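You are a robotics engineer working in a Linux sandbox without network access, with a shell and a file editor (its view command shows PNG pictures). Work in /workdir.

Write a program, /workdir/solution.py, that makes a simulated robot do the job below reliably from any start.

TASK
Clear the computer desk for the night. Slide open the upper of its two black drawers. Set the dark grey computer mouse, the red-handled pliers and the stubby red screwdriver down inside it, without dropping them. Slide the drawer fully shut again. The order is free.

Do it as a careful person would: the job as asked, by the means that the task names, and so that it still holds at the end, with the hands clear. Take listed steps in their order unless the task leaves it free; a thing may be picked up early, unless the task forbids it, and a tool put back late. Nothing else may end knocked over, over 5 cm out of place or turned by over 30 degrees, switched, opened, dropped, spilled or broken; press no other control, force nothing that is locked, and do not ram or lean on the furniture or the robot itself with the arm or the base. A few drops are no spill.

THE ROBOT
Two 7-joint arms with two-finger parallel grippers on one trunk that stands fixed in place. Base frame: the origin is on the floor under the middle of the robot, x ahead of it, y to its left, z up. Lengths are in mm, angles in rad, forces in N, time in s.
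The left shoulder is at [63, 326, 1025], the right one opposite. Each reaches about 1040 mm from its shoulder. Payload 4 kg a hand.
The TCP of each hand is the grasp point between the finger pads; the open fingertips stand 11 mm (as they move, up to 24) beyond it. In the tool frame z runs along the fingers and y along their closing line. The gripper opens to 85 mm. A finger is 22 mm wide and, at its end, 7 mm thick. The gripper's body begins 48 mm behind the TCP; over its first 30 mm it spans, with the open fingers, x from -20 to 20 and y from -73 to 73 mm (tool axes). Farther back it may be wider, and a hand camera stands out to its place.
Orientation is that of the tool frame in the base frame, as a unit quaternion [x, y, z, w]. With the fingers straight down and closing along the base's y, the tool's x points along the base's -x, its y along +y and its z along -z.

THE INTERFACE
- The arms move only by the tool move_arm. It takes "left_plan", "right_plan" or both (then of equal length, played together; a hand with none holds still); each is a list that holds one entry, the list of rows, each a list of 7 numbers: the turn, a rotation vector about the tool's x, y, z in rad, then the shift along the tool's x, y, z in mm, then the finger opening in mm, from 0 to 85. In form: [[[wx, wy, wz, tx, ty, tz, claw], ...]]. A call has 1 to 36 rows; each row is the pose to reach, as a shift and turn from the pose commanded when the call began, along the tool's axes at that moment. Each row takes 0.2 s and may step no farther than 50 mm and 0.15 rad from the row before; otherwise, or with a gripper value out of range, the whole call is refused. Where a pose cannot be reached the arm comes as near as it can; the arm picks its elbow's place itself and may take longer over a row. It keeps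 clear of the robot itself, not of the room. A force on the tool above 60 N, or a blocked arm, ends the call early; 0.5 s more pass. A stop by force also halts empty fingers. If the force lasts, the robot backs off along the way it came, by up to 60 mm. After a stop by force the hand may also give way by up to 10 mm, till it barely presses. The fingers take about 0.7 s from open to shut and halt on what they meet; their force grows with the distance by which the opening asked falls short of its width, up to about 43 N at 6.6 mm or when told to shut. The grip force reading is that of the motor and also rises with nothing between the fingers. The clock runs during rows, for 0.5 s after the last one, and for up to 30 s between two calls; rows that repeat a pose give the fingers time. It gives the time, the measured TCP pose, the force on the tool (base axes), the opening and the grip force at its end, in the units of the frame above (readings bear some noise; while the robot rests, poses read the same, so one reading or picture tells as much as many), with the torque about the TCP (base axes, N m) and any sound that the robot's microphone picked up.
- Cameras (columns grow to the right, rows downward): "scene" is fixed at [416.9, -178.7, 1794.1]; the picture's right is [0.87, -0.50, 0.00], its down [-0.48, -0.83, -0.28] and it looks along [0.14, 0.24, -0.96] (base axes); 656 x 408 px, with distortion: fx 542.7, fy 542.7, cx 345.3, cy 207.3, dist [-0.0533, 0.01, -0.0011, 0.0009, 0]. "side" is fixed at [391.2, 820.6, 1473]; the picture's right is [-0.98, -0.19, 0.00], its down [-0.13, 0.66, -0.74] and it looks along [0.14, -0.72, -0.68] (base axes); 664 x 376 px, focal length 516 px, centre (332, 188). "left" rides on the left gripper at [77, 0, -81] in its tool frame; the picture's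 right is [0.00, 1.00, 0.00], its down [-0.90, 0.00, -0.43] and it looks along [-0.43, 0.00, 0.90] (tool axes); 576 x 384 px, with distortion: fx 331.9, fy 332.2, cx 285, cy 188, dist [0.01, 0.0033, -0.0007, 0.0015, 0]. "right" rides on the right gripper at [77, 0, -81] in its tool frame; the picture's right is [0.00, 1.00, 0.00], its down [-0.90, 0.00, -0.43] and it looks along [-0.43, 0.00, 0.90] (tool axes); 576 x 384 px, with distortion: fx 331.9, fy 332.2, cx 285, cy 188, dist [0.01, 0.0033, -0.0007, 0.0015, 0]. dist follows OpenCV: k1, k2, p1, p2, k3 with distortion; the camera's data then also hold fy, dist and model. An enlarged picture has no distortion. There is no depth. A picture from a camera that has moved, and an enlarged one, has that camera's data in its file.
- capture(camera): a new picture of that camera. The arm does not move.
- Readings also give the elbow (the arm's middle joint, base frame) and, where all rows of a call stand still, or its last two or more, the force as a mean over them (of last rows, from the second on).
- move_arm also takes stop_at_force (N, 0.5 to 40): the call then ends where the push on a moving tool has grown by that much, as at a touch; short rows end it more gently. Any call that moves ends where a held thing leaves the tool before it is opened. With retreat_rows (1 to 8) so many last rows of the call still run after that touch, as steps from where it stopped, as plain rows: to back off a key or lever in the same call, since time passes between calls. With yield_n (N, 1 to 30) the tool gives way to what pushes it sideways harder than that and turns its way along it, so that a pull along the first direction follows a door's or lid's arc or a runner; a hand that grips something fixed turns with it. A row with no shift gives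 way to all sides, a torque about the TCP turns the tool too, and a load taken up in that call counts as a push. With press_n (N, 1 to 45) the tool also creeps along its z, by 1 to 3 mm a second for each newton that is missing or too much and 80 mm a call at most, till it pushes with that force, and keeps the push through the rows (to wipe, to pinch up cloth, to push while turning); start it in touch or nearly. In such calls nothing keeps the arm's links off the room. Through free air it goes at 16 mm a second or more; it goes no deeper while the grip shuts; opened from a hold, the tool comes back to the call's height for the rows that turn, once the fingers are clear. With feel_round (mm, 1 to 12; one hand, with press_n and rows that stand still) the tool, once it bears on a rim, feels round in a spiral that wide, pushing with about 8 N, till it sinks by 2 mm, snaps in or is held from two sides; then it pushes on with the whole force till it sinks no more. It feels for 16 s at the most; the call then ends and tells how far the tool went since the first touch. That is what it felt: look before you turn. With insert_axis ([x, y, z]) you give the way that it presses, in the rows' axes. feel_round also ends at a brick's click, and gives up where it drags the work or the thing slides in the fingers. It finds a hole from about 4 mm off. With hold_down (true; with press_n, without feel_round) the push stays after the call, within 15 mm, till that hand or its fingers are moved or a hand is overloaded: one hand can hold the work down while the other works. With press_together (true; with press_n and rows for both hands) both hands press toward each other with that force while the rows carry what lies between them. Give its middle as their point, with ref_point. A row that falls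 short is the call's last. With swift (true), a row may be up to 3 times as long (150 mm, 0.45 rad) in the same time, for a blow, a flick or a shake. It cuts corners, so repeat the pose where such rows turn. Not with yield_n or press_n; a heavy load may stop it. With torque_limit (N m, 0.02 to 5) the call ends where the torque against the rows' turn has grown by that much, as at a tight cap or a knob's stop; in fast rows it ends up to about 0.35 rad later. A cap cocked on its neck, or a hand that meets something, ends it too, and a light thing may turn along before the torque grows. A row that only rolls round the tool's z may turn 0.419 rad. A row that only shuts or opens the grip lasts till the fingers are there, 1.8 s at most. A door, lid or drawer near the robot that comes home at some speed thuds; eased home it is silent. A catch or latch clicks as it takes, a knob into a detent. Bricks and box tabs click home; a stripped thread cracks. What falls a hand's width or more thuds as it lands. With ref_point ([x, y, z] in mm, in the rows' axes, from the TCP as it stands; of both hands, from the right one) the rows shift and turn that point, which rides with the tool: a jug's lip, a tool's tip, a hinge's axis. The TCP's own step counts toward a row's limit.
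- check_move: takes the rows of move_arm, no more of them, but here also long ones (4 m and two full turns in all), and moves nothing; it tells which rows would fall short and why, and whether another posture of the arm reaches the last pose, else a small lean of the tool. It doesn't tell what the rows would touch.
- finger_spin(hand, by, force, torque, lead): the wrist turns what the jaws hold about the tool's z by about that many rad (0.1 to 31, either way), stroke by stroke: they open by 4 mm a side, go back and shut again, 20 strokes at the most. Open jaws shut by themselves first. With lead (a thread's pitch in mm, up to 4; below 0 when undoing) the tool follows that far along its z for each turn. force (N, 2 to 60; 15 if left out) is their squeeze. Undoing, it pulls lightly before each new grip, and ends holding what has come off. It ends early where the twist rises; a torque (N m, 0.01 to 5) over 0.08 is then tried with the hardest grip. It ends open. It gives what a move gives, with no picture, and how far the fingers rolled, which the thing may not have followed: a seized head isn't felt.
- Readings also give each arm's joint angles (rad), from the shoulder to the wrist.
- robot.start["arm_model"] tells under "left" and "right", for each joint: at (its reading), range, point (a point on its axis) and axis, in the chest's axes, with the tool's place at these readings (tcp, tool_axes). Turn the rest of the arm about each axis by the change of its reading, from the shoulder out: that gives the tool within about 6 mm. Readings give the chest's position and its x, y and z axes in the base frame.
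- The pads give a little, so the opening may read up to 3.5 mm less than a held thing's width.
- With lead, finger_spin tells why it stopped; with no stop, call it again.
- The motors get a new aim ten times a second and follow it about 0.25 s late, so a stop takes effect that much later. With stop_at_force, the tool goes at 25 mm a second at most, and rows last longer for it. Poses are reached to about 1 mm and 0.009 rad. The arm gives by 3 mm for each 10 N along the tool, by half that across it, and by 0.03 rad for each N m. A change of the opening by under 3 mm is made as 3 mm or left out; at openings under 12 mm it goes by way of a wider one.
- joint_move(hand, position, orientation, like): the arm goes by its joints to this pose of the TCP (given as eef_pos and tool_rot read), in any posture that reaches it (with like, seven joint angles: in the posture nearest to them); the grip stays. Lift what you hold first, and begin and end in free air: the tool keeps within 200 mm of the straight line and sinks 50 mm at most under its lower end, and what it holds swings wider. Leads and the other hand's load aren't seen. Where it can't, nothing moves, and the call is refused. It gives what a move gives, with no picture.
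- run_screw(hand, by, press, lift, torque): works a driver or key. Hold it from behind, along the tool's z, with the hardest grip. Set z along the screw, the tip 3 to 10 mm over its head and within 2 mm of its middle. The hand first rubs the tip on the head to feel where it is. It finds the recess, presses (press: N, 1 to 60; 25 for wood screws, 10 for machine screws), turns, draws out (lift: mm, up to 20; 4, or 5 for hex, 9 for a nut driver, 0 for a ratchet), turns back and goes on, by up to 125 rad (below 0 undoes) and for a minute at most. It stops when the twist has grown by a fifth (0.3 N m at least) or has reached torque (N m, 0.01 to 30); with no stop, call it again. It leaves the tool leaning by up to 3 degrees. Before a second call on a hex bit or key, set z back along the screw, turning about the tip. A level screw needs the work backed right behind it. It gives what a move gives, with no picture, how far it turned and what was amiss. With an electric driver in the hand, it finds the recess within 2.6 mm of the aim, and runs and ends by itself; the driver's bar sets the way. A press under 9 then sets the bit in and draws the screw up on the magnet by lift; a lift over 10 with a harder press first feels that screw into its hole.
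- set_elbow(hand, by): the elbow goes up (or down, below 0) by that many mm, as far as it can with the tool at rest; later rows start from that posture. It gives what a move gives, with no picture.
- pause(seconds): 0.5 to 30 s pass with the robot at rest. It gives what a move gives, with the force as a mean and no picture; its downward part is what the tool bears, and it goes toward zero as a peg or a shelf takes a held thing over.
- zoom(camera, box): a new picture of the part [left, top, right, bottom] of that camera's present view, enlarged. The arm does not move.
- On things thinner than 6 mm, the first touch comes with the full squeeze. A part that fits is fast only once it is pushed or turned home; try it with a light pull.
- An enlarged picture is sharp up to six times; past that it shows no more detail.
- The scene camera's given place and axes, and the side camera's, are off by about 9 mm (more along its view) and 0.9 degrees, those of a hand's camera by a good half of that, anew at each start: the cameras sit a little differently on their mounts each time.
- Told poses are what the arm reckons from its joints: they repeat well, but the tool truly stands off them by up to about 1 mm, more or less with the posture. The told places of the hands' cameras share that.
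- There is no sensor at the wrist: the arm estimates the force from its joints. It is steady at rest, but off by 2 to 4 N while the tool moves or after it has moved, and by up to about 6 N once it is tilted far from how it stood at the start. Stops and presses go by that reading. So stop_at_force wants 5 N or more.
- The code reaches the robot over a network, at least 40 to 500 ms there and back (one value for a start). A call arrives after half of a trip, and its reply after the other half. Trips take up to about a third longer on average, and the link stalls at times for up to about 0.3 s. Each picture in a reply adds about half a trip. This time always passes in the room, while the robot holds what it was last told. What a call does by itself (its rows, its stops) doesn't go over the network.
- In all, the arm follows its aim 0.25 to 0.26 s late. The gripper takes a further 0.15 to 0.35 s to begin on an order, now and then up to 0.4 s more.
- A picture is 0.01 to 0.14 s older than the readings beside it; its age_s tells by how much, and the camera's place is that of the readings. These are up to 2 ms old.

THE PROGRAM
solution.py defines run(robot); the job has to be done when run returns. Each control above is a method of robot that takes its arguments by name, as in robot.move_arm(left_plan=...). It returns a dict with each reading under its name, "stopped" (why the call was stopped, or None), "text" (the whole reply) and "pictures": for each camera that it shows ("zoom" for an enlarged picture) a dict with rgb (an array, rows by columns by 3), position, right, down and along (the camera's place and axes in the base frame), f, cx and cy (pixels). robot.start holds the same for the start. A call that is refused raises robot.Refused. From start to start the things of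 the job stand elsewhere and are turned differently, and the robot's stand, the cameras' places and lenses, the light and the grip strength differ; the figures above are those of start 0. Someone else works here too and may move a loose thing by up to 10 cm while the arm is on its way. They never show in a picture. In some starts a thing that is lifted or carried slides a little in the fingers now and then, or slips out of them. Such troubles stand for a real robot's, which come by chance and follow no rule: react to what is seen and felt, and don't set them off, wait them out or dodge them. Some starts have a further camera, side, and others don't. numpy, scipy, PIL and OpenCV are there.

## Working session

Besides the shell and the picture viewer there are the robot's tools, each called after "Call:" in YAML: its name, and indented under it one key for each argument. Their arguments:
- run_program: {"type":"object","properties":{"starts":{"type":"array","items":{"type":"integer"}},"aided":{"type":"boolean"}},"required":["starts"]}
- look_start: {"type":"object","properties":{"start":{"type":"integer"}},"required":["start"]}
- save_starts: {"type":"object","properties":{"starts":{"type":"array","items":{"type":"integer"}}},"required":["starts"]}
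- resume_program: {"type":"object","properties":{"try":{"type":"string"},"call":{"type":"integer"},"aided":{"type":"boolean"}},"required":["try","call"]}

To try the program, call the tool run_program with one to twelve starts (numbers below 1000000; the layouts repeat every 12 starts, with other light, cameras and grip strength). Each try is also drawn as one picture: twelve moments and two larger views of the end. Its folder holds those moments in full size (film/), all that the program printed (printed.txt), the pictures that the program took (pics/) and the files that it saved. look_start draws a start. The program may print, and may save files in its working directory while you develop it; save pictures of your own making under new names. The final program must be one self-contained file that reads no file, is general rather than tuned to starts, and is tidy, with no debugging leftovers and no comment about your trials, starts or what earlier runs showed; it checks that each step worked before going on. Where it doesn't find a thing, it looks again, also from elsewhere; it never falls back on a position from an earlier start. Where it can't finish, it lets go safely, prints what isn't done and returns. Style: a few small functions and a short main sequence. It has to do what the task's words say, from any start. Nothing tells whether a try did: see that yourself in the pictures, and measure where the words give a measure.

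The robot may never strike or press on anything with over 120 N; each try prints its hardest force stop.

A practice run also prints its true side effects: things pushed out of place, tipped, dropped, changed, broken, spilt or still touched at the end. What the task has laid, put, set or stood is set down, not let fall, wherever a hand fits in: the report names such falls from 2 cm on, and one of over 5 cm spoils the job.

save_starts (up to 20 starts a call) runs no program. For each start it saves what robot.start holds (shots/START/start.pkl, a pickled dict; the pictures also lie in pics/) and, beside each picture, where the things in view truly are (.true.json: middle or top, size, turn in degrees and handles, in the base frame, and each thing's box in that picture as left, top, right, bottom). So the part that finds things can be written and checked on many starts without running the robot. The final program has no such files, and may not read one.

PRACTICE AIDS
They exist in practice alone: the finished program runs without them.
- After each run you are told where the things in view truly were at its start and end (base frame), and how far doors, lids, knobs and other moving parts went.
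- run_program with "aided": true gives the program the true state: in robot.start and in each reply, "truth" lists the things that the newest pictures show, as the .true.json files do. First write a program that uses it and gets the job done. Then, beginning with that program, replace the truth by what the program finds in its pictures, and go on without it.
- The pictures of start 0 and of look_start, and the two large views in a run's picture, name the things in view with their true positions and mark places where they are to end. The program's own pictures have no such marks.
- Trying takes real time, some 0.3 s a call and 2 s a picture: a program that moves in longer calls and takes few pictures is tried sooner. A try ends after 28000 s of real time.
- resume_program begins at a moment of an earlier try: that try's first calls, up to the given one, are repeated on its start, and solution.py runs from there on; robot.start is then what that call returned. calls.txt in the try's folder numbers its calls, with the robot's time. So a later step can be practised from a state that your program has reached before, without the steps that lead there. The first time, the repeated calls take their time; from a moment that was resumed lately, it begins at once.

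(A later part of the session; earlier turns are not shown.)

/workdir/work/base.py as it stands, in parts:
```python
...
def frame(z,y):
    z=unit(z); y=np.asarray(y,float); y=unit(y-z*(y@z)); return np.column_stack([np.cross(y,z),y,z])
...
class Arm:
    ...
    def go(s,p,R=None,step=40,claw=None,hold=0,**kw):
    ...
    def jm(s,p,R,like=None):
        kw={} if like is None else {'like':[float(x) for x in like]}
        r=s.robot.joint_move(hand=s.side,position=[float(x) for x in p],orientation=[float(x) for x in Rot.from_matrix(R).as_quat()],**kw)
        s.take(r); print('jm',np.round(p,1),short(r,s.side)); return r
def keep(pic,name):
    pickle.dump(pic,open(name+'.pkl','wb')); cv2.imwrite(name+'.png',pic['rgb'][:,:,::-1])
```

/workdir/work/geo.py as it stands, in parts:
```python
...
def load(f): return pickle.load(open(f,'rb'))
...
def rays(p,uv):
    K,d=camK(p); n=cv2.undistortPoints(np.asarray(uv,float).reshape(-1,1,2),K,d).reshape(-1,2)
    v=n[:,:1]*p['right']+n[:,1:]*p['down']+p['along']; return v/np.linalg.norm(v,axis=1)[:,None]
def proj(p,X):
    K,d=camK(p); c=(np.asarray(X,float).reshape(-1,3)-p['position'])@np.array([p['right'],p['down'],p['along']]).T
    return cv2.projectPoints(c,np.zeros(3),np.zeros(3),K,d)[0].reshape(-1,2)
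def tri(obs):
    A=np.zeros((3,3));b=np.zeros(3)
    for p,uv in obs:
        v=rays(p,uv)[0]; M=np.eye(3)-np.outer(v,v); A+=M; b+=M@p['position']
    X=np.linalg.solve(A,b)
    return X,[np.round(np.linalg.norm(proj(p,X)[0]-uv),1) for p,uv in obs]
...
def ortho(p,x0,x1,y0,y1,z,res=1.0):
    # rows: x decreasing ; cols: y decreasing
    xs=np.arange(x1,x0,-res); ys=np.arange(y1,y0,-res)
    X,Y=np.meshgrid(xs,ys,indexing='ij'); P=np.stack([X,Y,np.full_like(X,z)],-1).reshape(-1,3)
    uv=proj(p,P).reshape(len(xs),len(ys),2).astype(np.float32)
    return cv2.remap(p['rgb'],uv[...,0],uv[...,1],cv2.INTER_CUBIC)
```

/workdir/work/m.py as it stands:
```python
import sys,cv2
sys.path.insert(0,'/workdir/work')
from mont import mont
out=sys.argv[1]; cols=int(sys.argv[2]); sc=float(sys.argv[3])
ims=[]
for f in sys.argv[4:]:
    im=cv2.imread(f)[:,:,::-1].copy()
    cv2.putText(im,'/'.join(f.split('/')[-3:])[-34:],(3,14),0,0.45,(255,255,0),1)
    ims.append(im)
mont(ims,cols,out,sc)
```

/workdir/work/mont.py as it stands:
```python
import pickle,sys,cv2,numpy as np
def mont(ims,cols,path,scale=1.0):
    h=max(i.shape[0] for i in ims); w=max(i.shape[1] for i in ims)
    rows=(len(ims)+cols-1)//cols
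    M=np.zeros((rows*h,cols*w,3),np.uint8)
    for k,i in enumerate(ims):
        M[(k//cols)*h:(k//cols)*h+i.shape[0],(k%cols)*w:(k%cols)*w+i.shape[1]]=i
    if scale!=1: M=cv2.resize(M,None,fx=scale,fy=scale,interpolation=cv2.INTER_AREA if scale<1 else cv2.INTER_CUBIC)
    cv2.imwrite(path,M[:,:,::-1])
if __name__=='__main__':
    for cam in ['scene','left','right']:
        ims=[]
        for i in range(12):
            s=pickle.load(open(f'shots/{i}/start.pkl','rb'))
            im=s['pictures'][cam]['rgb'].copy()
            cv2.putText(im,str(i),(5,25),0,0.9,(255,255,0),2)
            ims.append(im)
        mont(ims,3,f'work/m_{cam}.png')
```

```bash
cd /workdir; cat > work/e3.py <<'E'
def lean(head,p):
    d=np.array([np.cos(head),np.sin(head),0]); z=d*np.sin(p)+[0,0,-np.cos(p)]
    x=d*np.cos(p)+[0,0,np.sin(p)]
    return np.column_stack([x,np.cross(z,x),z])
def cap(robot,cam,name): keep(robot.capture(camera=cam)['pictures'][cam],name)
def run(robot):
    a=Arm(robot,'right'); b=Arm(robot,'left')
    like=[0,.3,0,1.6,0,.8,0]
    for arm,y in ((b,330),(a,-330)):
        try: r=arm.jm([560,y,1030],lean(0,.4),like); print(r['text'].split('chest axes')[1][60:])
        except robot.Refused as e: print('refused',e)
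    cap(robot,'scene','s0')
    rows=b.rows([([1000,100,800],lean(0,.4))],step=200,turn=1)
    r=robot.check_move(left_plan=[rows]); print({k:v for k,v in r.items() if k!='truth'})
    rows=b.rows([([700,100,800],lean(0,.4))],step=200,turn=1)
    r=robot.check_move(left_plan=[rows]); print({k:v for k,v in r.items() if k!='truth'})
    rows=b.rows([([250,100,700],lean(0,1.4))],step=200,turn=1)
    r=robot.check_move(left_plan=[rows]); print({k:v for k,v in r.items() if k!='truth'})
    # gripper shape: right hand seen by left camera
    a.go([520,-100,950],lean(0,0))
    b.go([520,150,1050],frame([0,-.9,.1],[1,0,0]) if 0 else lean(-np.pi/2,np.pi/2+.3))
    cap(robot,'left','k1')
    a.go([520,-100,950],lean(np.pi/2,0)); cap(robot,'left','k2')
    a.go([520,-100,950],lean(np.pi/2,0),claw=30,hold=3); cap(robot,'left','k3')
    a.go([560,-330,1030],lean(0,.4),claw=85)
    b.go([560,330,1030],lean(0,.4))
    R=lean(0,np.radians(35))
    for n,d in (('p1',200),('p2',120),('p3',60)):
        b.go(np.array([860,100,775])-R[:,2]*d,R); cap(robot,'left',n)
    b.go([560,330,1030],lean(0,.4))
    for n,d in (('m1',200),('m2',120),('m3',60)):
        a.go(np.array([850,-20,775])-R[:,2]*d,R); cap(robot,'right',n)
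E
cat work/base.py work/e3.py > solution.py
```

```text
(no output)
```

Call:
run_program:
  starts: [0]
  aided: true

```text
start 0: the program ran to its end; ended at 48 s after 28 calls; force stops 0; side effects: none; picture: runs/004_start0/film.png
truly, at the start (base frame, mm): desk upper drawer middle [902.0, 95.0, 542.0], slid to 0.0 (shut 0.0, open 362.0); computer mouse middle [820.0, 20.0, 770.0], turned 0.0 degrees; pliers middle [836.0, 126.0, 762.0], turned 0.0 degrees; stubby screwdriver middle [893.0, -50.0, 769.0], turned 168.0 degrees
truly, at the end (base frame, mm): desk upper drawer middle [902.0, 95.0, 542.0], slid to 0.0 (shut 0.0, open 362.0); computer mouse middle [820.0, 20.0, 770.0], turned 0.0 degrees; pliers middle [836.0, 126.0, 762.0], turned 0.0 degrees; stubby screwdriver middle [893.0, -50.0, 769.0], turned 168.0 degrees; mouse mat middle [859.0, 20.0, 751.0], turned 0.0 degrees; pliers' moving handle middle [817.0, 71.0, 764.0], turned to -0.0 degrees (shut 0.0, open 25.0); loose cable tie middle [799.0, 79.0, 754.0]; loose cable tie middle [928.0, 72.0, 754.0]; loose cable tie middle [938.0, 125.0, 754.0]; loose data lead middle [958.0, 334.0, 778.0]; keyboard enter key middle [874.0, 361.0, 774.0], slid to -0.0 (shut 0.0, open 3.0); video plug middle [1003.0, 337.0, 758.0], turned -30.0 degrees; monitor power button middle [1201.0, 130.0, 809.0], slid to -0.0 (shut 0.0, open 3.0); computer keyboard middle [863.0, 413.0, 765.0], turned -92.0 degrees
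truly, parts that move: desk upper drawer slides from 0 (shut) to 362 (open) mm: 0 at the start, 0 to 0 on the way, 0 at the end; keyboard enter key slides from 0 (shut) to 3 (open) mm: -0 at the start, -0 to -0 on the way, -0 at the end; pliers' moving handle turns from 0 (shut) to 25 (open) degrees: -0 at the start, -0 to -0 on the way, -0 at the end; monitor power button slides from 0 (shut) to 3 (open) mm: -0 at the start, -0 to -0 on the way, -0 at the end
t hand would fall short': 'row 1, 2, 3 (row 1: joint 4 at its end (1 is at the shoulder); short by 9.0 mm and 0.017 rad; no clear posture reaches the last pose from here)', 'pictures': {}}
go [ 520 -100  950] t=17.6 pos=[520.1, -98.9, 950.0] F=[0.6, -0.2, 0.7] w=85.2 g=0.1 q=[0.361, 0.574, -0.175, 1.396, 0.105, 1.182, -0.546] elb=[274.9, -254.8, 1379.1] stop=None
go [ 520  150 1050] t=21.8 pos=[520.8, 150.1, 1050.8] F=[-0.4, -2.0, 2.6] w=85.2 g=0.0 q=[-0.922, 1.632, -1.393, 1.723, -0.468, 0.878, 2.068] elb=[306.2, 670.8, 1005.1] stop=None
go [ 520 -100  950] t=25.0 pos=[520.7, -100.9, 950.2] F=[0.6, 0.8, 2.1] w=85.2 g=0.1 q=[0.141, 0.627, -0.552, 1.395, 0.333, 1.21, 0.845] elb=[303.0, -301.9, 1367.9] stop=None
go [ 520 -100  950] t=26.5 pos=[519.3, -100.3, 949.8] F=[1.1, 0.4, 1.6] w=29.5 g=0.1 q=[0.138, 0.63, -0.553, 1.391, 0.328, 1.213, 0.85] elb=[303.2, -303.0, 1366.9] stop=None
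go [ 560 -330 1030] t=30.0 pos=[560.4, -329.4, 1030.9] F=[0.3, 1.2, 2.1] w=85.2 g=0.2 q=[-0.18, 0.225, -0.22, 1.742, 0.086, 0.782, -0.075] elb=[149.9, -351.9, 1435.0] stop=None
go [ 560  330 1030] t=34.2 pos=[559.6, 330.1, 1029.6] F=[0.7, -3.0, 1.4] w=85.2 g=0.1 q=[-0.136, 0.216, -0.162, 1.758, 0.058, 0.764, -0.051] elb=[148.0, 348.0, 1436.2] stop=None
go [745.3 100.  938.8] t=36.8 pos=[744.5, 99.2, 937.8] F=[-0.7, -2.2, -1.2] w=85.2 g=0.1 q=[0.459, 0.726, 0.063, 1.332, 0.375, 0.553, -0.688] elb=[312.9, 211.1, 1338.9] stop=None
go [791.2 100.  873.3] t=38.0 pos=[791.4, 100.0, 874.1] F=[-1.2, -0.8, -1.0] w=85.2 g=0.1 q=[0.421, 0.897, 0.063, 1.206, 0.367, 0.497, -0.67] elb=[362.0, 200.8, 1286.9] stop=None
go [825.6 100.  824.1] t=39.1 pos=[825.5, 100.3, 823.5] F=[-0.3, -0.2, 1.0] w=85.2 g=0.1 q=[0.394, 1.035, 0.058, 1.075, 0.356, 0.485, -0.649] elb=[396.3, 195.9, 1238.8] stop=None
go [ 560  330 1030] t=42.8 pos=[559.7, 328.7, 1030.0] F=[1.0, -0.2, -1.5] w=85.2 g=0.1 q=[-0.176, 0.223, -0.216, 1.747, 0.084, 0.778, -0.073] elb=[149.8, 352.0, 1435.3] stop=None
go [735.3 -20.  938.8] t=45.4 pos=[734.4, -18.4, 937.9] F=[-1.4, 0.5, 2.4] w=85.2 g=0.2 q=[0.578, 0.792, 0.035, 1.199, 0.475, 0.674, -0.86] elb=[314.1, -171.0, 1320.0] stop=None
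go [781.2 -20.  873.3] t=46.6 pos=[780.9, -20.3, 872.7] F=[-1.5, 0.2, 2.2] w=85.2 g=0.2 q=[0.517, 0.956, 0.005, 1.079, 0.496, 0.616, -0.848] elb=[361.9, -164.9, 1267.0] stop=None
go [815.6 -20.  824.1] t=47.8 pos=[815.7, -20.1, 824.0] F=[-1.1, 0.4, 3.9] w=85.2 g=0.0 q=[0.487, 1.098, -0.003, 0.93, 0.482, 0.62, -0.813] elb=[392.9, -159.1, 1216.9] stop=None
```

```bash
cd /workdir; d=runs/004_start0; head -8 $d/printed.txt | cut -c1-900; python3 work/m.py work/v.png 3 1 $d/k1.png $d/k2.png $d/k3.png $d/p1.png $d/p2.png $d/p3.png $d/m1.png $d/m2.png $d/m3.png
```

```text
jm [ 560  330 1030] t=7.2 pos=[560.1, 330.2, 1029.4] F=[-0.1, -2.1, 0.1] w=85.2 g=0.0 q=[-0.096, 0.218, -0.112, 1.751, 0.035, 0.773, -0.026] elb=[149.9, 344.1, 1436.0] stop=None

jm [ 560 -330 1030] t=15.3 pos=[559.7, -330.4, 1030.2] F=[-0.9, 0.0, 0.9] w=85.2 g=0.0 q=[-0.103, 0.216, -0.122, 1.751, 0.049, 0.775, -0.038] elb=[149.1, -345.0, 1436.1] stop=None

{'stopped': None, 'text': 'left hand would fall short: row 3 (row 3: joint 4 at its end (1 is at the shoulder); short by 139.0 mm and 0.0 rad; no clear posture reaches the last pose from here)', 'left hand would fall short': 'row 3 (row 3: joint 4 at its end (1 is at the shoulder); short by 139.0 mm and 0.0 rad; no clear posture reaches the last pose from here)', 'pictures': {}}
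{'stopped': None, 'text': 'every row is in reach', 'every row is in reach': '', 'pictures': {}}
{'stopped': None, 'text': 'left hand would fall short: row 1, 2, 3 (row 1: joint 4 at its end (1 is at the shoulder); short by 9.0 mm and 0.017 rad; no clear posture reaches the last pose from here)', 'left hand would fall short': 'row 1, 2, 3 (row 1: joint 4 at its end (1 is at the shoulder); short by 9.0 mm and 0.017 rad; no clear posture reaches the last pose from here)', 'pictures': {}}
go [ 520 -100  950] t=17.6 pos=[520.1, -98.9, 950.0] F=[0.6, -0.2, 0.7] w=85.2 g=0.1 q=[0.361, 0.574, -0.175, 1.396, 0.105, 1.182, -0.546] elb=[274.9, -254.8, 1379.1] stop=None
```

View /workdir/work/v.png

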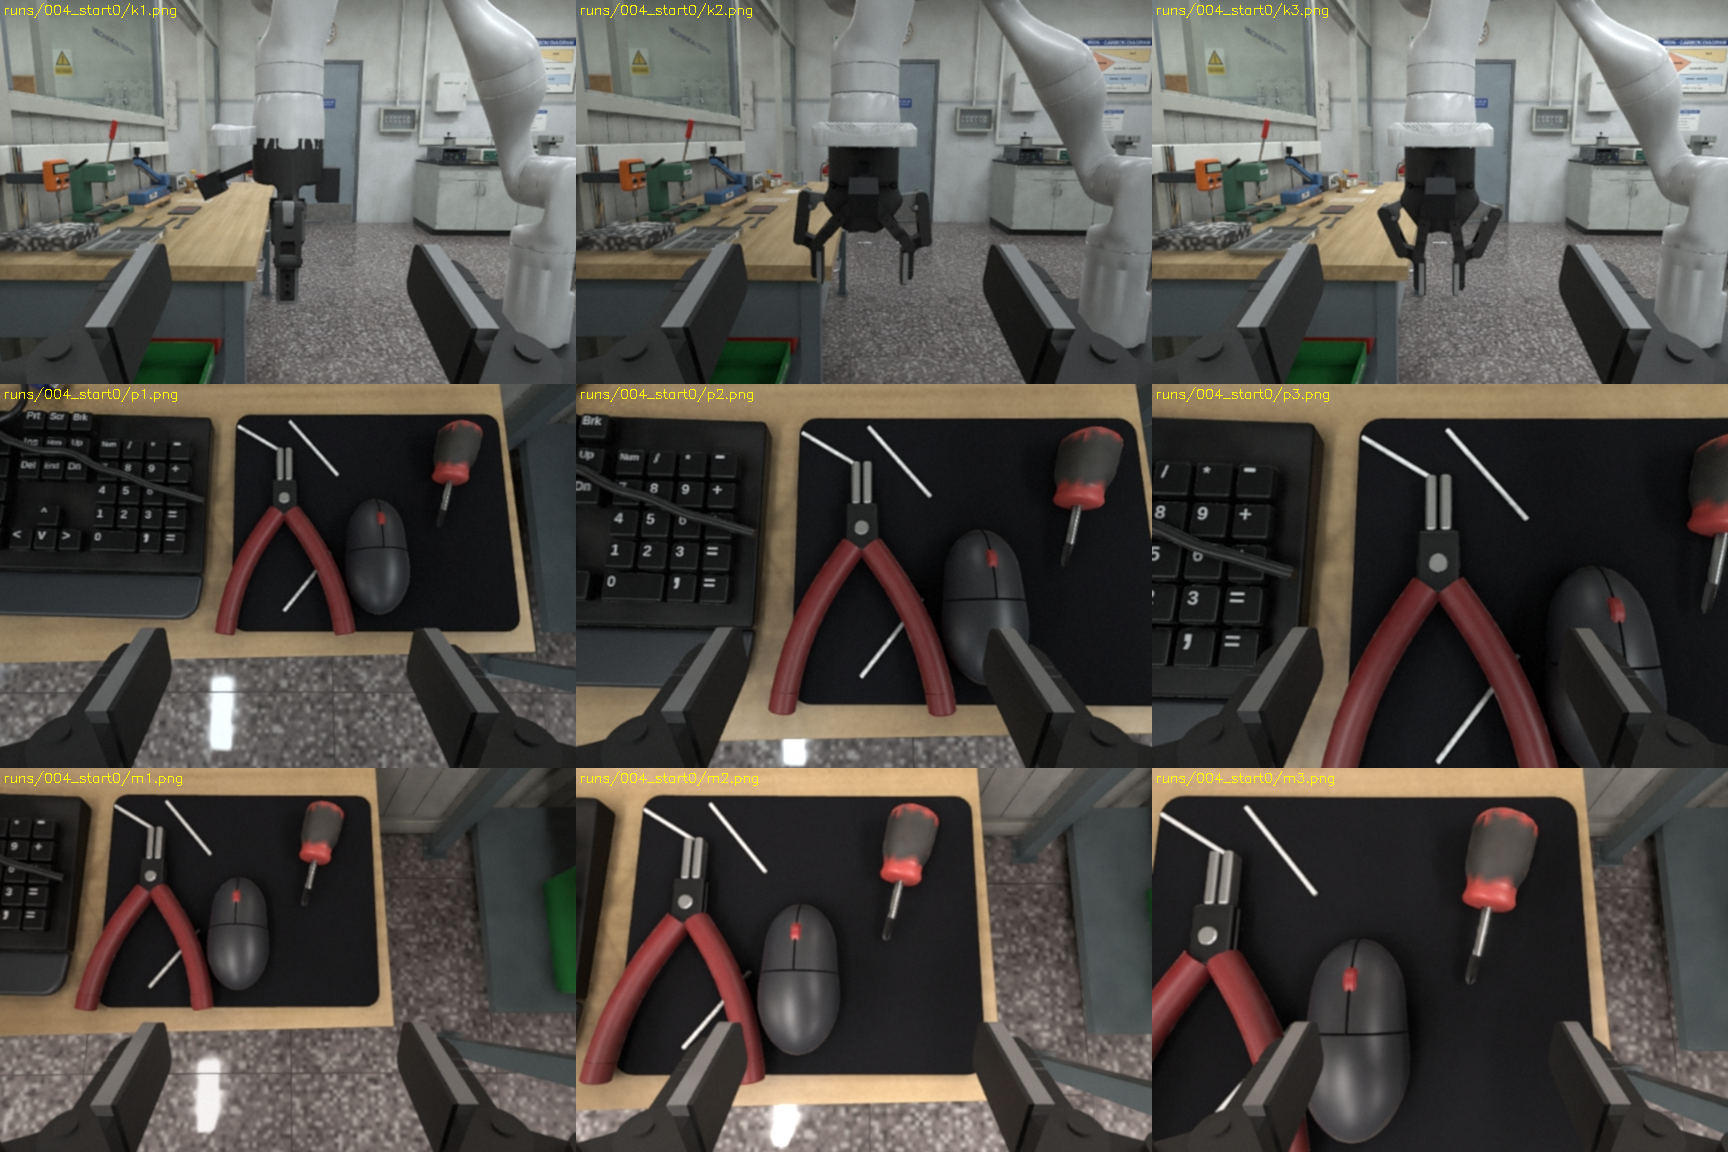

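```bash
cd /workdir; cat > work/t5.py <<'E'
import sys; sys.path.insert(0,'work')
from geo import *
from mont import mont
d='runs/004_start0/'
L={n:load(d+n+'.pkl') for n in ['k1','k2','k3','p1','p2','p3','m1','m2','m3']}
def grid(im,x1,y1,res,step=10):
    im=np.clip((im/255.)**0.7*255,0,255).astype(np.uint8).copy()
    for k in range(0,400,step):
        c=(0,255,255) if (k%50==0) else (0,110,110)
        a=int(k/res)
        ov=im.copy(); cv2.line(ov,(a,0),(a,im.shape[0]),c,1); cv2.line(ov,(0,a),(im.shape[1],a),c,1); im=cv2.addWeighted(im,.6,ov,.4,0)
        if k%50==0:
            cv2.putText(im,str(y1-k),(a+2,12),0,.4,(255,255,0)); cv2.putText(im,str(x1-k),(2,a+12),0,.4,(255,255,0))
    return im
a=grid(ortho(L['p2'],730,950,-20,200,766,.3),950,200,.3)
b=grid(ortho(L['m3'],730,950,-120,100,769,.3),950,100,.3)
mont([a,b],2,'work/v.png')
def T(n,o):
    X,e=tri(o); print(n,X,[float(x) for x in e])
T('rivet L',[(L['p1'],(284,498-384)),(L['p2'],(861-576,527-384)),(L['p3'],(1438-1152,563-384))])
T('rivet R',[(L['m1'],(150,876-768)),(L['m2'],(684-576,901-768)),(L['m3'],(1207-1152,936-768))])
T('rivet',[(L['p1'],(284,498-384)),(L['p2'],(861-576,527-384)),(L['p3'],(1438-1152,563-384)),(L['m1'],(150,876-768)),(L['m2'],(684-576,901-768)),(L['m3'],(1207-1152,936-768))])
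T('wheel',[(L['p1'],(381,519-384)),(L['p2'],(992-576,558-384)),(L['p3'],(1617-1152,610-384)),(L['m1'],(236,896-768)),(L['m2'],(795-576,931-768)),(L['m3'],(1350-1152,979-768))])
T('tie',[(L['p1'],(337,475-384)),(L['p2'],(930-576,496-384)),(L['p3'],(1526-1152,519-384)),(L['m1'],(210,854-768)),(L['m2'],(765-576,871-768)),(L['m3'],(1315-1152,894-768))])
# gripper in plane y=-100
def ony(p,uv,y):
    v=rays(p,uv); return p['position']+v*((y-p['position'][1])/v[:,1])[:,None]
def tool(X): return np.c_[X[:,0]-520,950-X[:,2]]
print('k1 cam',tool(ony(L['k1'],[(196,179),(212,171),(225,191),(207,199),(253,160)],-100)))
print('k1 module',tool(ony(L['k1'],[(209,125),(209,144),(254,126)],-100)))
print('k1 bump',tool(ony(L['k1'],[(339,168),(339,202),(316,202)],-100)))
print('k1 body',tool(ony(L['k1'],[(253,143),(324,143),(254,184),(256,93),(323,93),(260,30),(326,30),(272,200),(306,200)],-100)))
print('k2',tool(ony(L['k2'],[(236,130),(340,130),(222,195),(354,195),(218,240),(356,240),(236,280),(247,280),(337,280),(272,180),(303,180),(287,232)],-100)))
print('k3',tool(ony(L['k3'],[(226,208),(350,208),(244,255),(332,255),(262,293),(274,293),(313,292),(254,262)],-100)))
E
python3 work/t5.py
```

```text
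rivet L [874.7  99.2 768.3] [0.4, 0.6, 0.6]
rivet R [872.6 103.5 759.2] [0.3, 0.6, 1.3]
rivet [872.7  99.5 766.4] [2.6, 4.2, 4.2, 3.5, 3.1, 5.1]
wheel [847.8  19.4 784.5] [1.8, 4.1, 4.7, 3.7, 3.5, 3.4]
tie [900.1  49.6 754.4] [2.5, 3.8, 4.1, 3.3, 3.0, 4.6]
k1 cam [[  96.3 -108.3]
 [  79.1 -116.9]
 [  65.8  -95.6]
 [  85.3  -86.8]
 [  35.6 -128.7]]
k1 module [[  80.9 -164.6]
 [  81.5 -145.2]
 [  34.2 -163.8]]
k1 bump [[ -55.  -120.7]
 [ -56.1  -84.3]
 [ -31.5  -84.2]]
k1 body [[  35.4 -146.4]
 [ -38.7 -146.7]
 [  34.8 -103.3]
 [  31.9 -196.9]
 [ -36.5 -197.2]
 [  27.4 -257.4]
 [ -38.1 -257.5]
 [  15.6  -86.1]
 [ -20.7  -86.3]]
k2 [[  53.1 -159.2]
 [ -54.9 -159.7]
 [  69.2  -90.6]
 [ -71.9  -91.5]
 [  74.6  -40.8]
 [ -75.8  -41.9]
 [  55.7    5. ]
 [  43.5    4.9]
 [ -56.4    4.1]
 [  15.6 -107.1]
 [ -17.3 -107.3]
 [  -0.7  -50.4]]
k3 [[ 65.3 -76.5]
 [-68.  -77.4]
 [ 46.5 -24. ]
 [-50.1 -24.7]
 [ 27.   20. ]
 [ 13.6  19.9]
 [-30.   18.4]
 [ 35.6 -16. ]]
```

View /workdir/work/v.png

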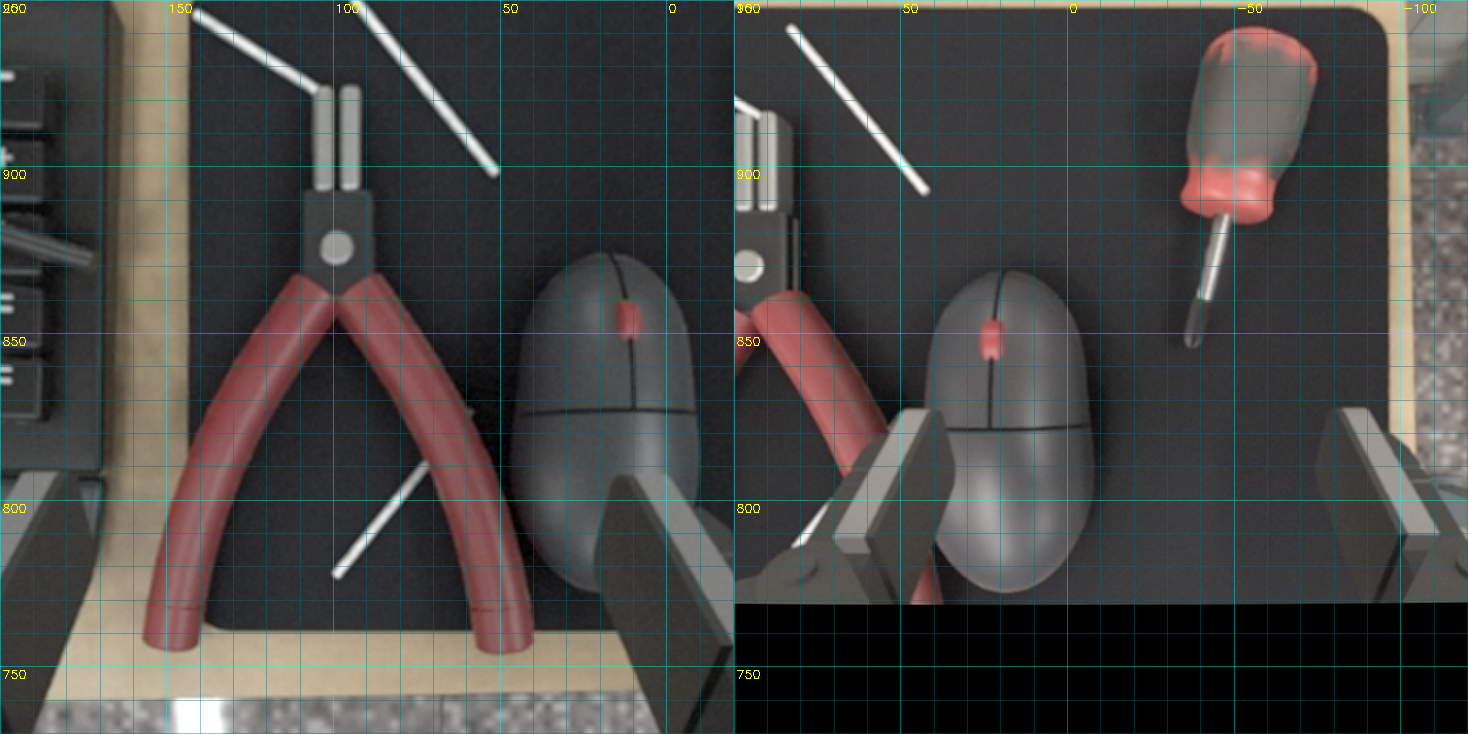

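```bash
cd /workdir; cat > work/t6.py <<'E'
import sys; sys.path.insert(0,'work')
from geo import *
from mont import mont
from scipy.spatial.transform import Rotation as Rot
from scipy.ndimage import map_coordinates
def pad_points(rear=-26.5,thick=6.5):
    L=[];D=[]
    for s in (1,-1):
        for z in np.linspace(rear+2,9,12):
            L.append([11,s*43.3,z]); D.append([9.5,s*42.5,z])
        for y in np.linspace(43.5,42.5+thick-1,6):
            L.append([11,s*y,rear+.7]); D.append([11,s*y,rear-.7])
    return np.array(L),np.array(D)
def calib(p,tcp,R):
    g=np.log(cv2.GaussianBlur(p['rgb'].mean(2).astype(np.float32),(0,0),1)+10)
    L,D=pad_points(); P=np.vstack([L,D])@R.T+tcp
    best=np.zeros(3)
    for step,n in ((1.,11),(.25,4)):
        ax=np.arange(-n,n+1)*step
        G=np.stack(np.meshgrid(ax,ax,ax),-1).reshape(-1,3)+best
        uv=proj(p,P[None]-(G@R.T)[:,None])
        v=map_coordinates(g,[uv[:,1],uv[:,0]],order=1,mode='nearest').reshape(len(G),2,-1)
        sc=np.tanh((v[:,0]-v[:,1])/.4).mean(1); best=G[sc.argmax()]
    return best,sc.max(),proj(p,P-R@best)
if __name__=='__main__':
  ims=[];A=[]
  for i in range(20):
    s=load(f'shots/{i}/start.pkl')
    for side in ('left','right'):
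        p=s['pictures'][side]; R=Rot.from_quat(s[side+'_tool_rot']).as_matrix()
        e,sc,uv=calib(p,np.array(s[side+'_eef_pos']),R); A.append(e); print(i,side,e,round(sc,2),end=' | ')
        im=cv2.resize(p['rgb'],None,fx=2,fy=2,interpolation=cv2.INTER_CUBIC)
        for k,q in enumerate(uv): cv2.circle(im,tuple(np.int32(q*2+1)),1,(0,255,0) if k<len(uv)/2 else (255,0,0),-1)
        ims.append(np.hstack([im[440:,120:420],im[440:,760:1060]]))
    print()
  print(np.mean(A,0),np.std(A,0))
  mont(ims[:2]+ims[8:12]+ims[16:19],3,'work/v.png')
  d='runs/004_start0/'
  for n in ['p1','p2','p3','m1','m2','m3']:
    p=load(d+n+'.pkl'); y=p['right']; C=np.array([[0,1,0],[-.902,0,-.4315],[-.4315,0,.902]]); R=np.array([p['right'],p['down'],p['along']]).T@C
    print(n,calib(p,p['position']-R@[77,0,-81],R)[:2])
E
python3 work/t6.py
```

```text
0 left [-3.5 -1.   0. ] 0.82 | 0 right [ 2.8  0.8 -4. ] 0.83 | 
1 left [0.2 3.5 2.5] 0.83 | 1 right [-2.8 -3.2  8. ] 0.79 | 
2 left [-2.8  0.  12. ] 0.65 | 2 right [-0.8 -4.2  7.2] 0.85 | 
3 left [-3.  -4.5  7.8] 0.87 | 3 right [-6.  -4.5  9. ] 0.84 | 
4 left [-0.2 -3.   3.8] 0.81 | 4 right [-1.5 -5.   3.5] 0.83 | 
5 left [-2.2 -2.5 -5.2] 0.84 | 5 right [ 1.5  8.2 -4.5] 0.79 | 
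6 left [-2.5 -2.  -1. ] 0.84 | 6 right [1.  5.2 2.8] 0.84 | 
7 left [-8.2  3.  11.8] 0.6 | 7 right [-1.2  3.   1.8] 0.85 | 
8 left [10.   0.8 -2.5] 0.85 | 8 right [  4.   -2.2 -12. ] 0.67 | 
9 left [ 0.8  1.8 -0.8] 0.83 | 9 right [-1.2 -1.8 -0.5] 0.82 | 
10 left [-7.   3.2  1.5] 0.83 | 10 right [-5.2  2.   1. ] 0.85 | 
11 left [-2.   2.8  1.2] 0.81 | 11 right [-4.5 -4.   7.2] 0.88 | 
12 left [-4.8  3.  11.5] 0.86 | 12 right [-7.5  1.5  4.2] 0.82 | 
13 left [1.8 2.2 3.2] 0.85 | 13 right [-1.2  5.   5. ] 0.87 | 
14 left [-5.5 -2.  -2. ] 0.85 | 14 right [-3.8 -1.8  4. ] 0.85 | 
15 left [ -0.5  -1.2 -12. ] 0.72 | 15 right [-0.2  1.2  2.5] 0.83 | 
16 left [ 1.5 -3.5  0.5] 0.85 | 16 right [-4.  -4.  -2.2] 0.81 | 
17 left [-3.2  6.8 11. ] 0.8 | 17 right [-3.   2.   1.8] 0.85 | 
18 left [ 5.8 -4.8 -9.8] 0.79 | 18 right [-4.8 -0.5 -5. ] 0.85 | 
19 left [-1.2 -1.5 -3. ] 0.88 | 19 right [-4.8  4.2  3.8] 0.9 | 
[-1.8  0.1  1.6] [3.6 3.4 5.9]
p1 (array([-3.8, -1.2, -1. ]), np.float32(0.86943275))
p2 (array([-3.5, -1.2, -1.2]), np.float32(0.89756))
p3 (array([-3.5, -1.2, -1.2]), np.float32(0.86809564))
m1 (array([ 2.5,  0.2, -3.8]), np.float32(0.8849558))
m2 (array([ 2.5,  0.2, -3.8]), np.float32(0.89325166))
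m3 (array([ 2.5,  0.5, -3.8]), np.float32(0.81647676))
```

View /workdir/work/v.png

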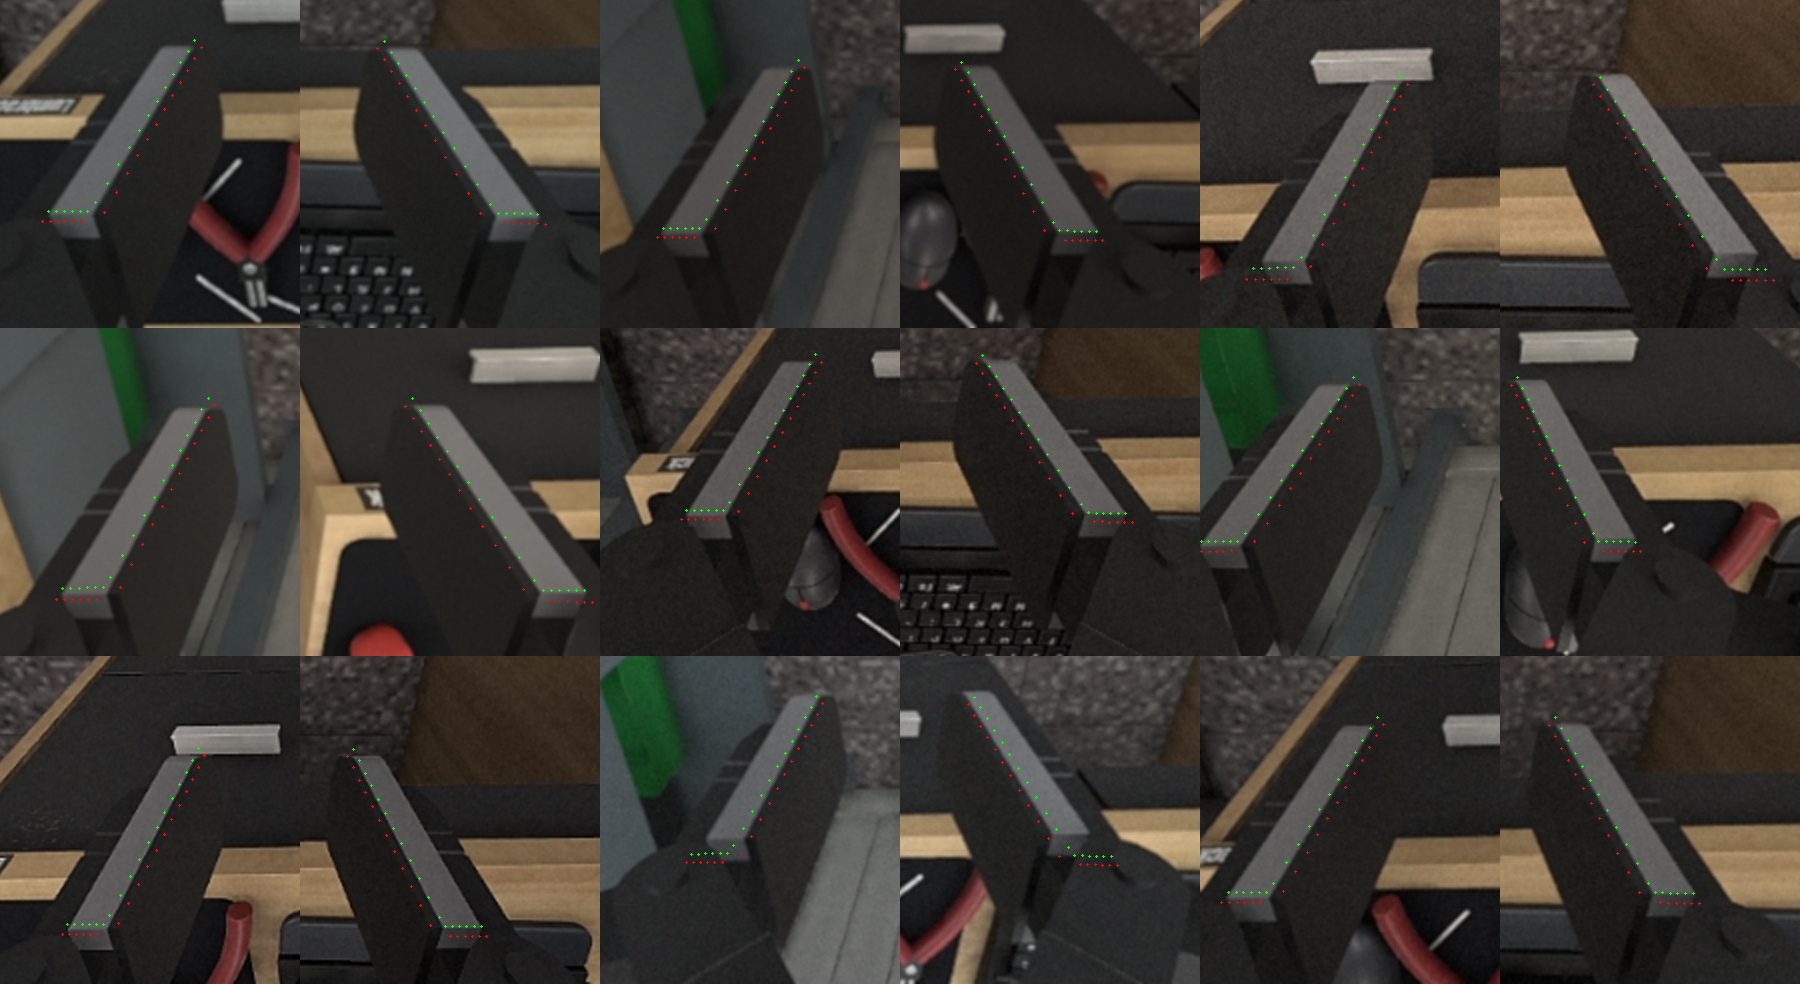

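```bash
cd /workdir; cat > work/t7.py <<'E'
import sys; sys.path.insert(0,'work')
from t6 import *
acc=[];acc2=[]
for i in range(20):
    s=load(f'shots/{i}/start.pkl')
    for side in ('left','right'):
        p=s['pictures'][side]; R=Rot.from_quat(s[side+'_tool_rot']).as_matrix(); t=np.array(s[side+'_eef_pos'])
        e,sc,uv=calib(p,t,R)
        if sc<.82 or abs(e[2])>9: continue
        for sg in (1,-1):
            Z,Y=np.meshgrid(np.arange(15,-35,-.1),np.arange(35,60,.1),indexing='ij')
            P=np.stack([np.full_like(Z,11),sg*Y,Z],-1).reshape(-1,3)-e
            uv=proj(p,P@R.T+t).reshape(*Z.shape,2).astype(np.float32)
            g=cv2.remap(p['rgb'].mean(2).astype(np.float32),uv[...,0],uv[...,1],cv2.INTER_LINEAR)
            (acc if sg>0 else acc2).append(g/g[250,110])
ims=[]
for a in (acc,acc2):
    m=np.median(a,0); ims.append(np.repeat(np.clip(m*200,0,255).astype(np.uint8)[...,None],3,2))
    print('along y at z=-15',[(round(35+k/10,1),round(float(m[300,k]),2)) for k in range(55,190,5)])
    print('along z at y=45.5',[(round(15-k/10,1),round(float(m[k,105]),2)) for k in list(range(50,120,10))+list(range(390,490,7))])
mont(ims,2,'work/v.png')
E
python3 work/t7.py
```

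```text
along y at z=-15 [(40.5, 0.28), (41.0, 0.29), (41.5, 0.32), (42.0, 0.36), (42.5, 0.35), (43.0, 0.67), (43.5, 0.99), (44.0, 1.0), (44.5, 1.0), (45.0, 0.99), (45.5, 0.99), (46.0, 1.0), (46.5, 1.0), (47.0, 1.0), (47.5, 0.99), (48.0, 0.71), (48.5, 0.39), (49.0, 0.34), (49.5, 0.35), (50.0, 0.35), (50.5, 0.36), (51.0, 0.43), (51.5, 0.54), (52.0, 1.02), (52.5, 1.09), (53.0, 1.08), (53.5, 1.09)]
along z at y=45.5 [(10.0, 0.43), (9.0, 0.44), (8.0, 0.47), (7.0, 0.8), (6.0, 0.95), (5.0, 1.0), (4.0, 1.0), (-24.0, 0.95), (-24.7, 0.95), (-25.4, 0.94), (-26.1, 0.83), (-26.8, 0.58), (-27.5, 0.53), (-28.2, 0.51), (-28.9, 0.36), (-29.6, 0.35), (-30.3, 0.34), (-31.0, 0.34), (-31.7, 0.34), (-32.4, 0.34), (-33.1, 0.34), (-33.8, 0.34)]
along y at z=-15 [(40.5, 0.34), (41.0, 0.34), (41.5, 0.35), (42.0, 0.36), (42.5, 0.35), (43.0, 0.73), (43.5, 1.0), (44.0, 0.99), (44.5, 0.98), (45.0, 0.99), (45.5, 0.99), (46.0, 0.98), (46.5, 0.98), (47.0, 0.99), (47.5, 0.98), (48.0, 0.63), (48.5, 0.36), (49.0, 0.38), (49.5, 0.38), (50.0, 0.38), (50.5, 0.4), (51.0, 0.43), (51.5, 0.55), (52.0, 0.73), (52.5, 0.74), (53.0, 0.73), (53.5, 0.78)]
along z at y=45.5 [(10.0, 0.62), (9.0, 0.6), (8.0, 0.61), (7.0, 0.82), (6.0, 0.99), (5.0, 1.02), (4.0, 1.01), (-24.0, 0.98), (-24.7, 0.97), (-25.4, 0.97), (-26.1, 0.93), (-26.8, 0.63), (-27.5, 0.57), (-28.2, 0.49), (-28.9, 0.38), (-29.6, 0.34), (-30.3, 0.35), (-31.0, 0.35), (-31.7, 0.33), (-32.4, 0.34), (-33.1, 0.34), (-33.8, 0.33)]
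```

View /workdir/work/v.png

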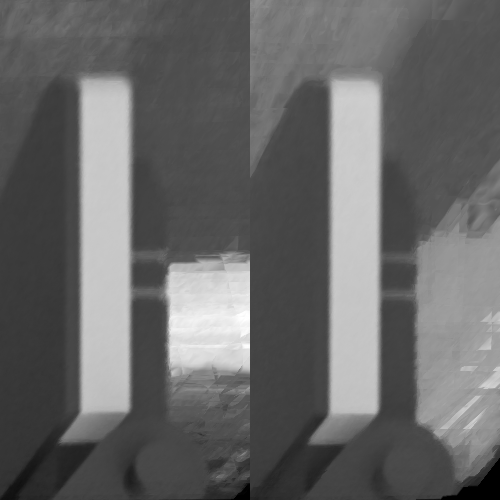

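Call:
save_starts:
  starts: [20,21,22,23,24,25,26,27,28,29,30,31,32,33,34,35,36,37,38,39]

```text
shots/20: start.pkl, pics/000_scene.true.json, pics/000_right.true.json, pics/000_left.true.json, pics/000_side.true.json
shots/21: start.pkl, pics/000_scene.true.json, pics/000_right.true.json, pics/000_left.true.json, pics/000_side.true.json
shots/22: start.pkl, pics/000_scene.true.json, pics/000_right.true.json, pics/000_left.true.json, pics/000_side.true.json
shots/23: start.pkl, pics/000_scene.true.json, pics/000_right.true.json, pics/000_left.true.json, pics/000_side.true.json
shots/24: start.pkl, pics/000_scene.true.json, pics/000_right.true.json, pics/000_left.true.json, pics/000_side.true.json
shots/25: start.pkl, pics/000_scene.true.json, pics/000_right.true.json, pics/000_left.true.json, pics/000_side.true.json
shots/26: start.pkl, pics/000_scene.true.json, pics/000_right.true.json, pics/000_left.true.json, pics/000_side.true.json
shots/27: start.pkl, pics/000_scene.true.json, pics/000_right.true.json, pics/000_left.true.json, pics/000_side.true.json
shots/28: start.pkl, pics/000_scene.true.json, pics/000_right.true.json, pics/000_left.true.json, pics/000_side.true.json
shots/29: start.pkl, pics/000_scene.true.json, pics/000_right.true.json, pics/000_left.true.json, pics/000_side.true.json
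shots/30: start.pkl, pics/000_scene.true.json, pics/000_right.true.json, pics/000_left.true.json, pics/000_side.true.json
shots/31: start.pkl, pics/000_scene.true.json, pics/000_right.true.json, pics/000_left.true.json, pics/000_side.true.json
shots/32: start.pkl, pics/000_scene.true.json, pics/000_right.true.json, pics/000_left.true.json, pics/000_side.true.json
shots/33: start.pkl, pics/000_scene.true.json, pics/000_right.true.json, pics/000_left.true.json, pics/000_side.true.json
shots/34: start.pkl, pics/000_scene.true.json, pics/000_right.true.json, pics/000_left.true.json, pics/000_side.true.json
shots/35: start.pkl, pics/000_scene.true.json, pics/000_right.true.json, pics/000_left.true.json, pics/000_side.true.json
shots/36: start.pkl, pics/000_scene.true.json, pics/000_right.true.json, pics/000_left.true.json, pics/000_side.true.json
shots/37: start.pkl, pics/000_scene.true.json, pics/000_right.true.json, pics/000_left.true.json, pics/000_side.true.json
shots/38: start.pkl, pics/000_scene.true.json, pics/000_right.true.json, pics/000_left.true.json, pics/000_side.true.json
shots/39: start.pkl, pics/000_scene.true.json, pics/000_right.true.json, pics/000_left.true.json, pics/000_side.true.json
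```

Call:
save_starts:
  starts: [40,41,42,43,44,45,46,47,48,49,50,51,52,53,54,55,56,57,58,59]

```text
shots/40: start.pkl, pics/000_scene.true.json, pics/000_right.true.json, pics/000_left.true.json, pics/000_side.true.json
shots/41: start.pkl, pics/000_scene.true.json, pics/000_right.true.json, pics/000_left.true.json, pics/000_side.true.json
shots/42: start.pkl, pics/000_scene.true.json, pics/000_right.true.json, pics/000_left.true.json, pics/000_side.true.json
shots/43: start.pkl, pics/000_scene.true.json, pics/000_right.true.json, pics/000_left.true.json, pics/000_side.true.json
shots/44: start.pkl, pics/000_scene.true.json, pics/000_right.true.json, pics/000_left.true.json, pics/000_side.true.json
shots/45: start.pkl, pics/000_scene.true.json, pics/000_right.true.json, pics/000_left.true.json, pics/000_side.true.json
shots/46: start.pkl, pics/000_scene.true.json, pics/000_right.true.json, pics/000_left.true.json, pics/000_side.true.json
shots/47: start.pkl, pics/000_scene.true.json, pics/000_right.true.json, pics/000_left.true.json, pics/000_side.true.json
shots/48: start.pkl, pics/000_scene.true.json, pics/000_right.true.json, pics/000_left.true.json, pics/000_side.true.json
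shots/49: start.pkl, pics/000_scene.true.json, pics/000_right.true.json, pics/000_left.true.json, pics/000_side.true.json
shots/50: start.pkl, pics/000_scene.true.json, pics/000_right.true.json, pics/000_left.true.json, pics/000_side.true.json
shots/51: start.pkl, pics/000_scene.true.json, pics/000_right.true.json, pics/000_left.true.json, pics/000_side.true.json
shots/52: start.pkl, pics/000_scene.true.json, pics/000_right.true.json, pics/000_left.true.json, pics/000_side.true.json
shots/53: start.pkl, pics/000_scene.true.json, pics/000_right.true.json, pics/000_left.true.json, pics/000_side.true.json
shots/54: start.pkl, pics/000_scene.true.json, pics/000_right.true.json, pics/000_left.true.json, pics/000_side.true.json
shots/55: start.pkl, pics/000_scene.true.json, pics/000_right.true.json, pics/000_left.true.json, pics/000_side.true.json
shots/56: start.pkl, pics/000_scene.true.json, pics/000_right.true.json, pics/000_left.true.json, pics/000_side.true.json
shots/57: start.pkl, pics/000_scene.true.json, pics/000_right.true.json, pics/000_left.true.json, pics/000_side.true.json
shots/58: start.pkl, pics/000_scene.true.json, pics/000_right.true.json, pics/000_left.true.json, pics/000_side.true.json
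shots/59: start.pkl, pics/000_scene.true.json, pics/000_right.true.json, pics/000_left.true.json, pics/000_side.true.json
```

Call:
save_starts:
  starts: [60,61,62,63,64,65,66,67,68,69,70,71,79,91,103,115,127,139,151,163]

```text
shots/60: start.pkl, pics/000_scene.true.json, pics/000_right.true.json, pics/000_left.true.json, pics/000_side.true.json
shots/61: start.pkl, pics/000_scene.true.json, pics/000_right.true.json, pics/000_left.true.json, pics/000_side.true.json
shots/62: start.pkl, pics/000_scene.true.json, pics/000_right.true.json, pics/000_left.true.json, pics/000_side.true.json
shots/63: start.pkl, pics/000_scene.true.json, pics/000_right.true.json, pics/000_left.true.json, pics/000_side.true.json
shots/64: start.pkl, pics/000_scene.true.json, pics/000_right.true.json, pics/000_left.true.json, pics/000_side.true.json
shots/65: start.pkl, pics/000_scene.true.json, pics/000_right.true.json, pics/000_left.true.json, pics/000_side.true.json
shots/66: start.pkl, pics/000_scene.true.json, pics/000_right.true.json, pics/000_left.true.json, pics/000_side.true.json
shots/67: start.pkl, pics/000_scene.true.json, pics/000_right.true.json, pics/000_left.true.json, pics/000_side.true.json
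shots/68: start.pkl, pics/000_scene.true.json, pics/000_right.true.json, pics/000_left.true.json, pics/000_side.true.json
shots/69: start.pkl, pics/000_scene.true.json, pics/000_right.true.json, pics/000_left.true.json, pics/000_side.true.json
shots/70: start.pkl, pics/000_scene.true.json, pics/000_right.true.json, pics/000_left.true.json, pics/000_side.true.json
shots/71: start.pkl, pics/000_scene.true.json, pics/000_right.true.json, pics/000_left.true.json, pics/000_side.true.json
shots/79: start.pkl, pics/000_scene.true.json, pics/000_right.true.json, pics/000_left.true.json, pics/000_side.true.json
shots/91: start.pkl, pics/000_scene.true.json, pics/000_right.true.json, pics/000_left.true.json, pics/000_side.true.json
shots/103: start.pkl, pics/000_scene.true.json, pics/000_right.true.json, pics/000_left.true.json, pics/000_side.true.json
shots/115: start.pkl, pics/000_scene.true.json, pics/000_right.true.json, pics/000_left.true.json, pics/000_side.true.json
shots/127: start.pkl, pics/000_scene.true.json, pics/000_right.true.json, pics/000_left.true.json, pics/000_side.true.json
shots/139: start.pkl, pics/000_scene.true.json, pics/000_right.true.json, pics/000_left.true.json, pics/000_side.true.json
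shots/151: start.pkl, pics/000_scene.true.json, pics/000_right.true.json, pics/000_left.true.json, pics/000_side.true.json
shots/163: start.pkl, pics/000_scene.true.json, pics/000_right.true.json, pics/000_left.true.json, pics/000_side.true.json
```

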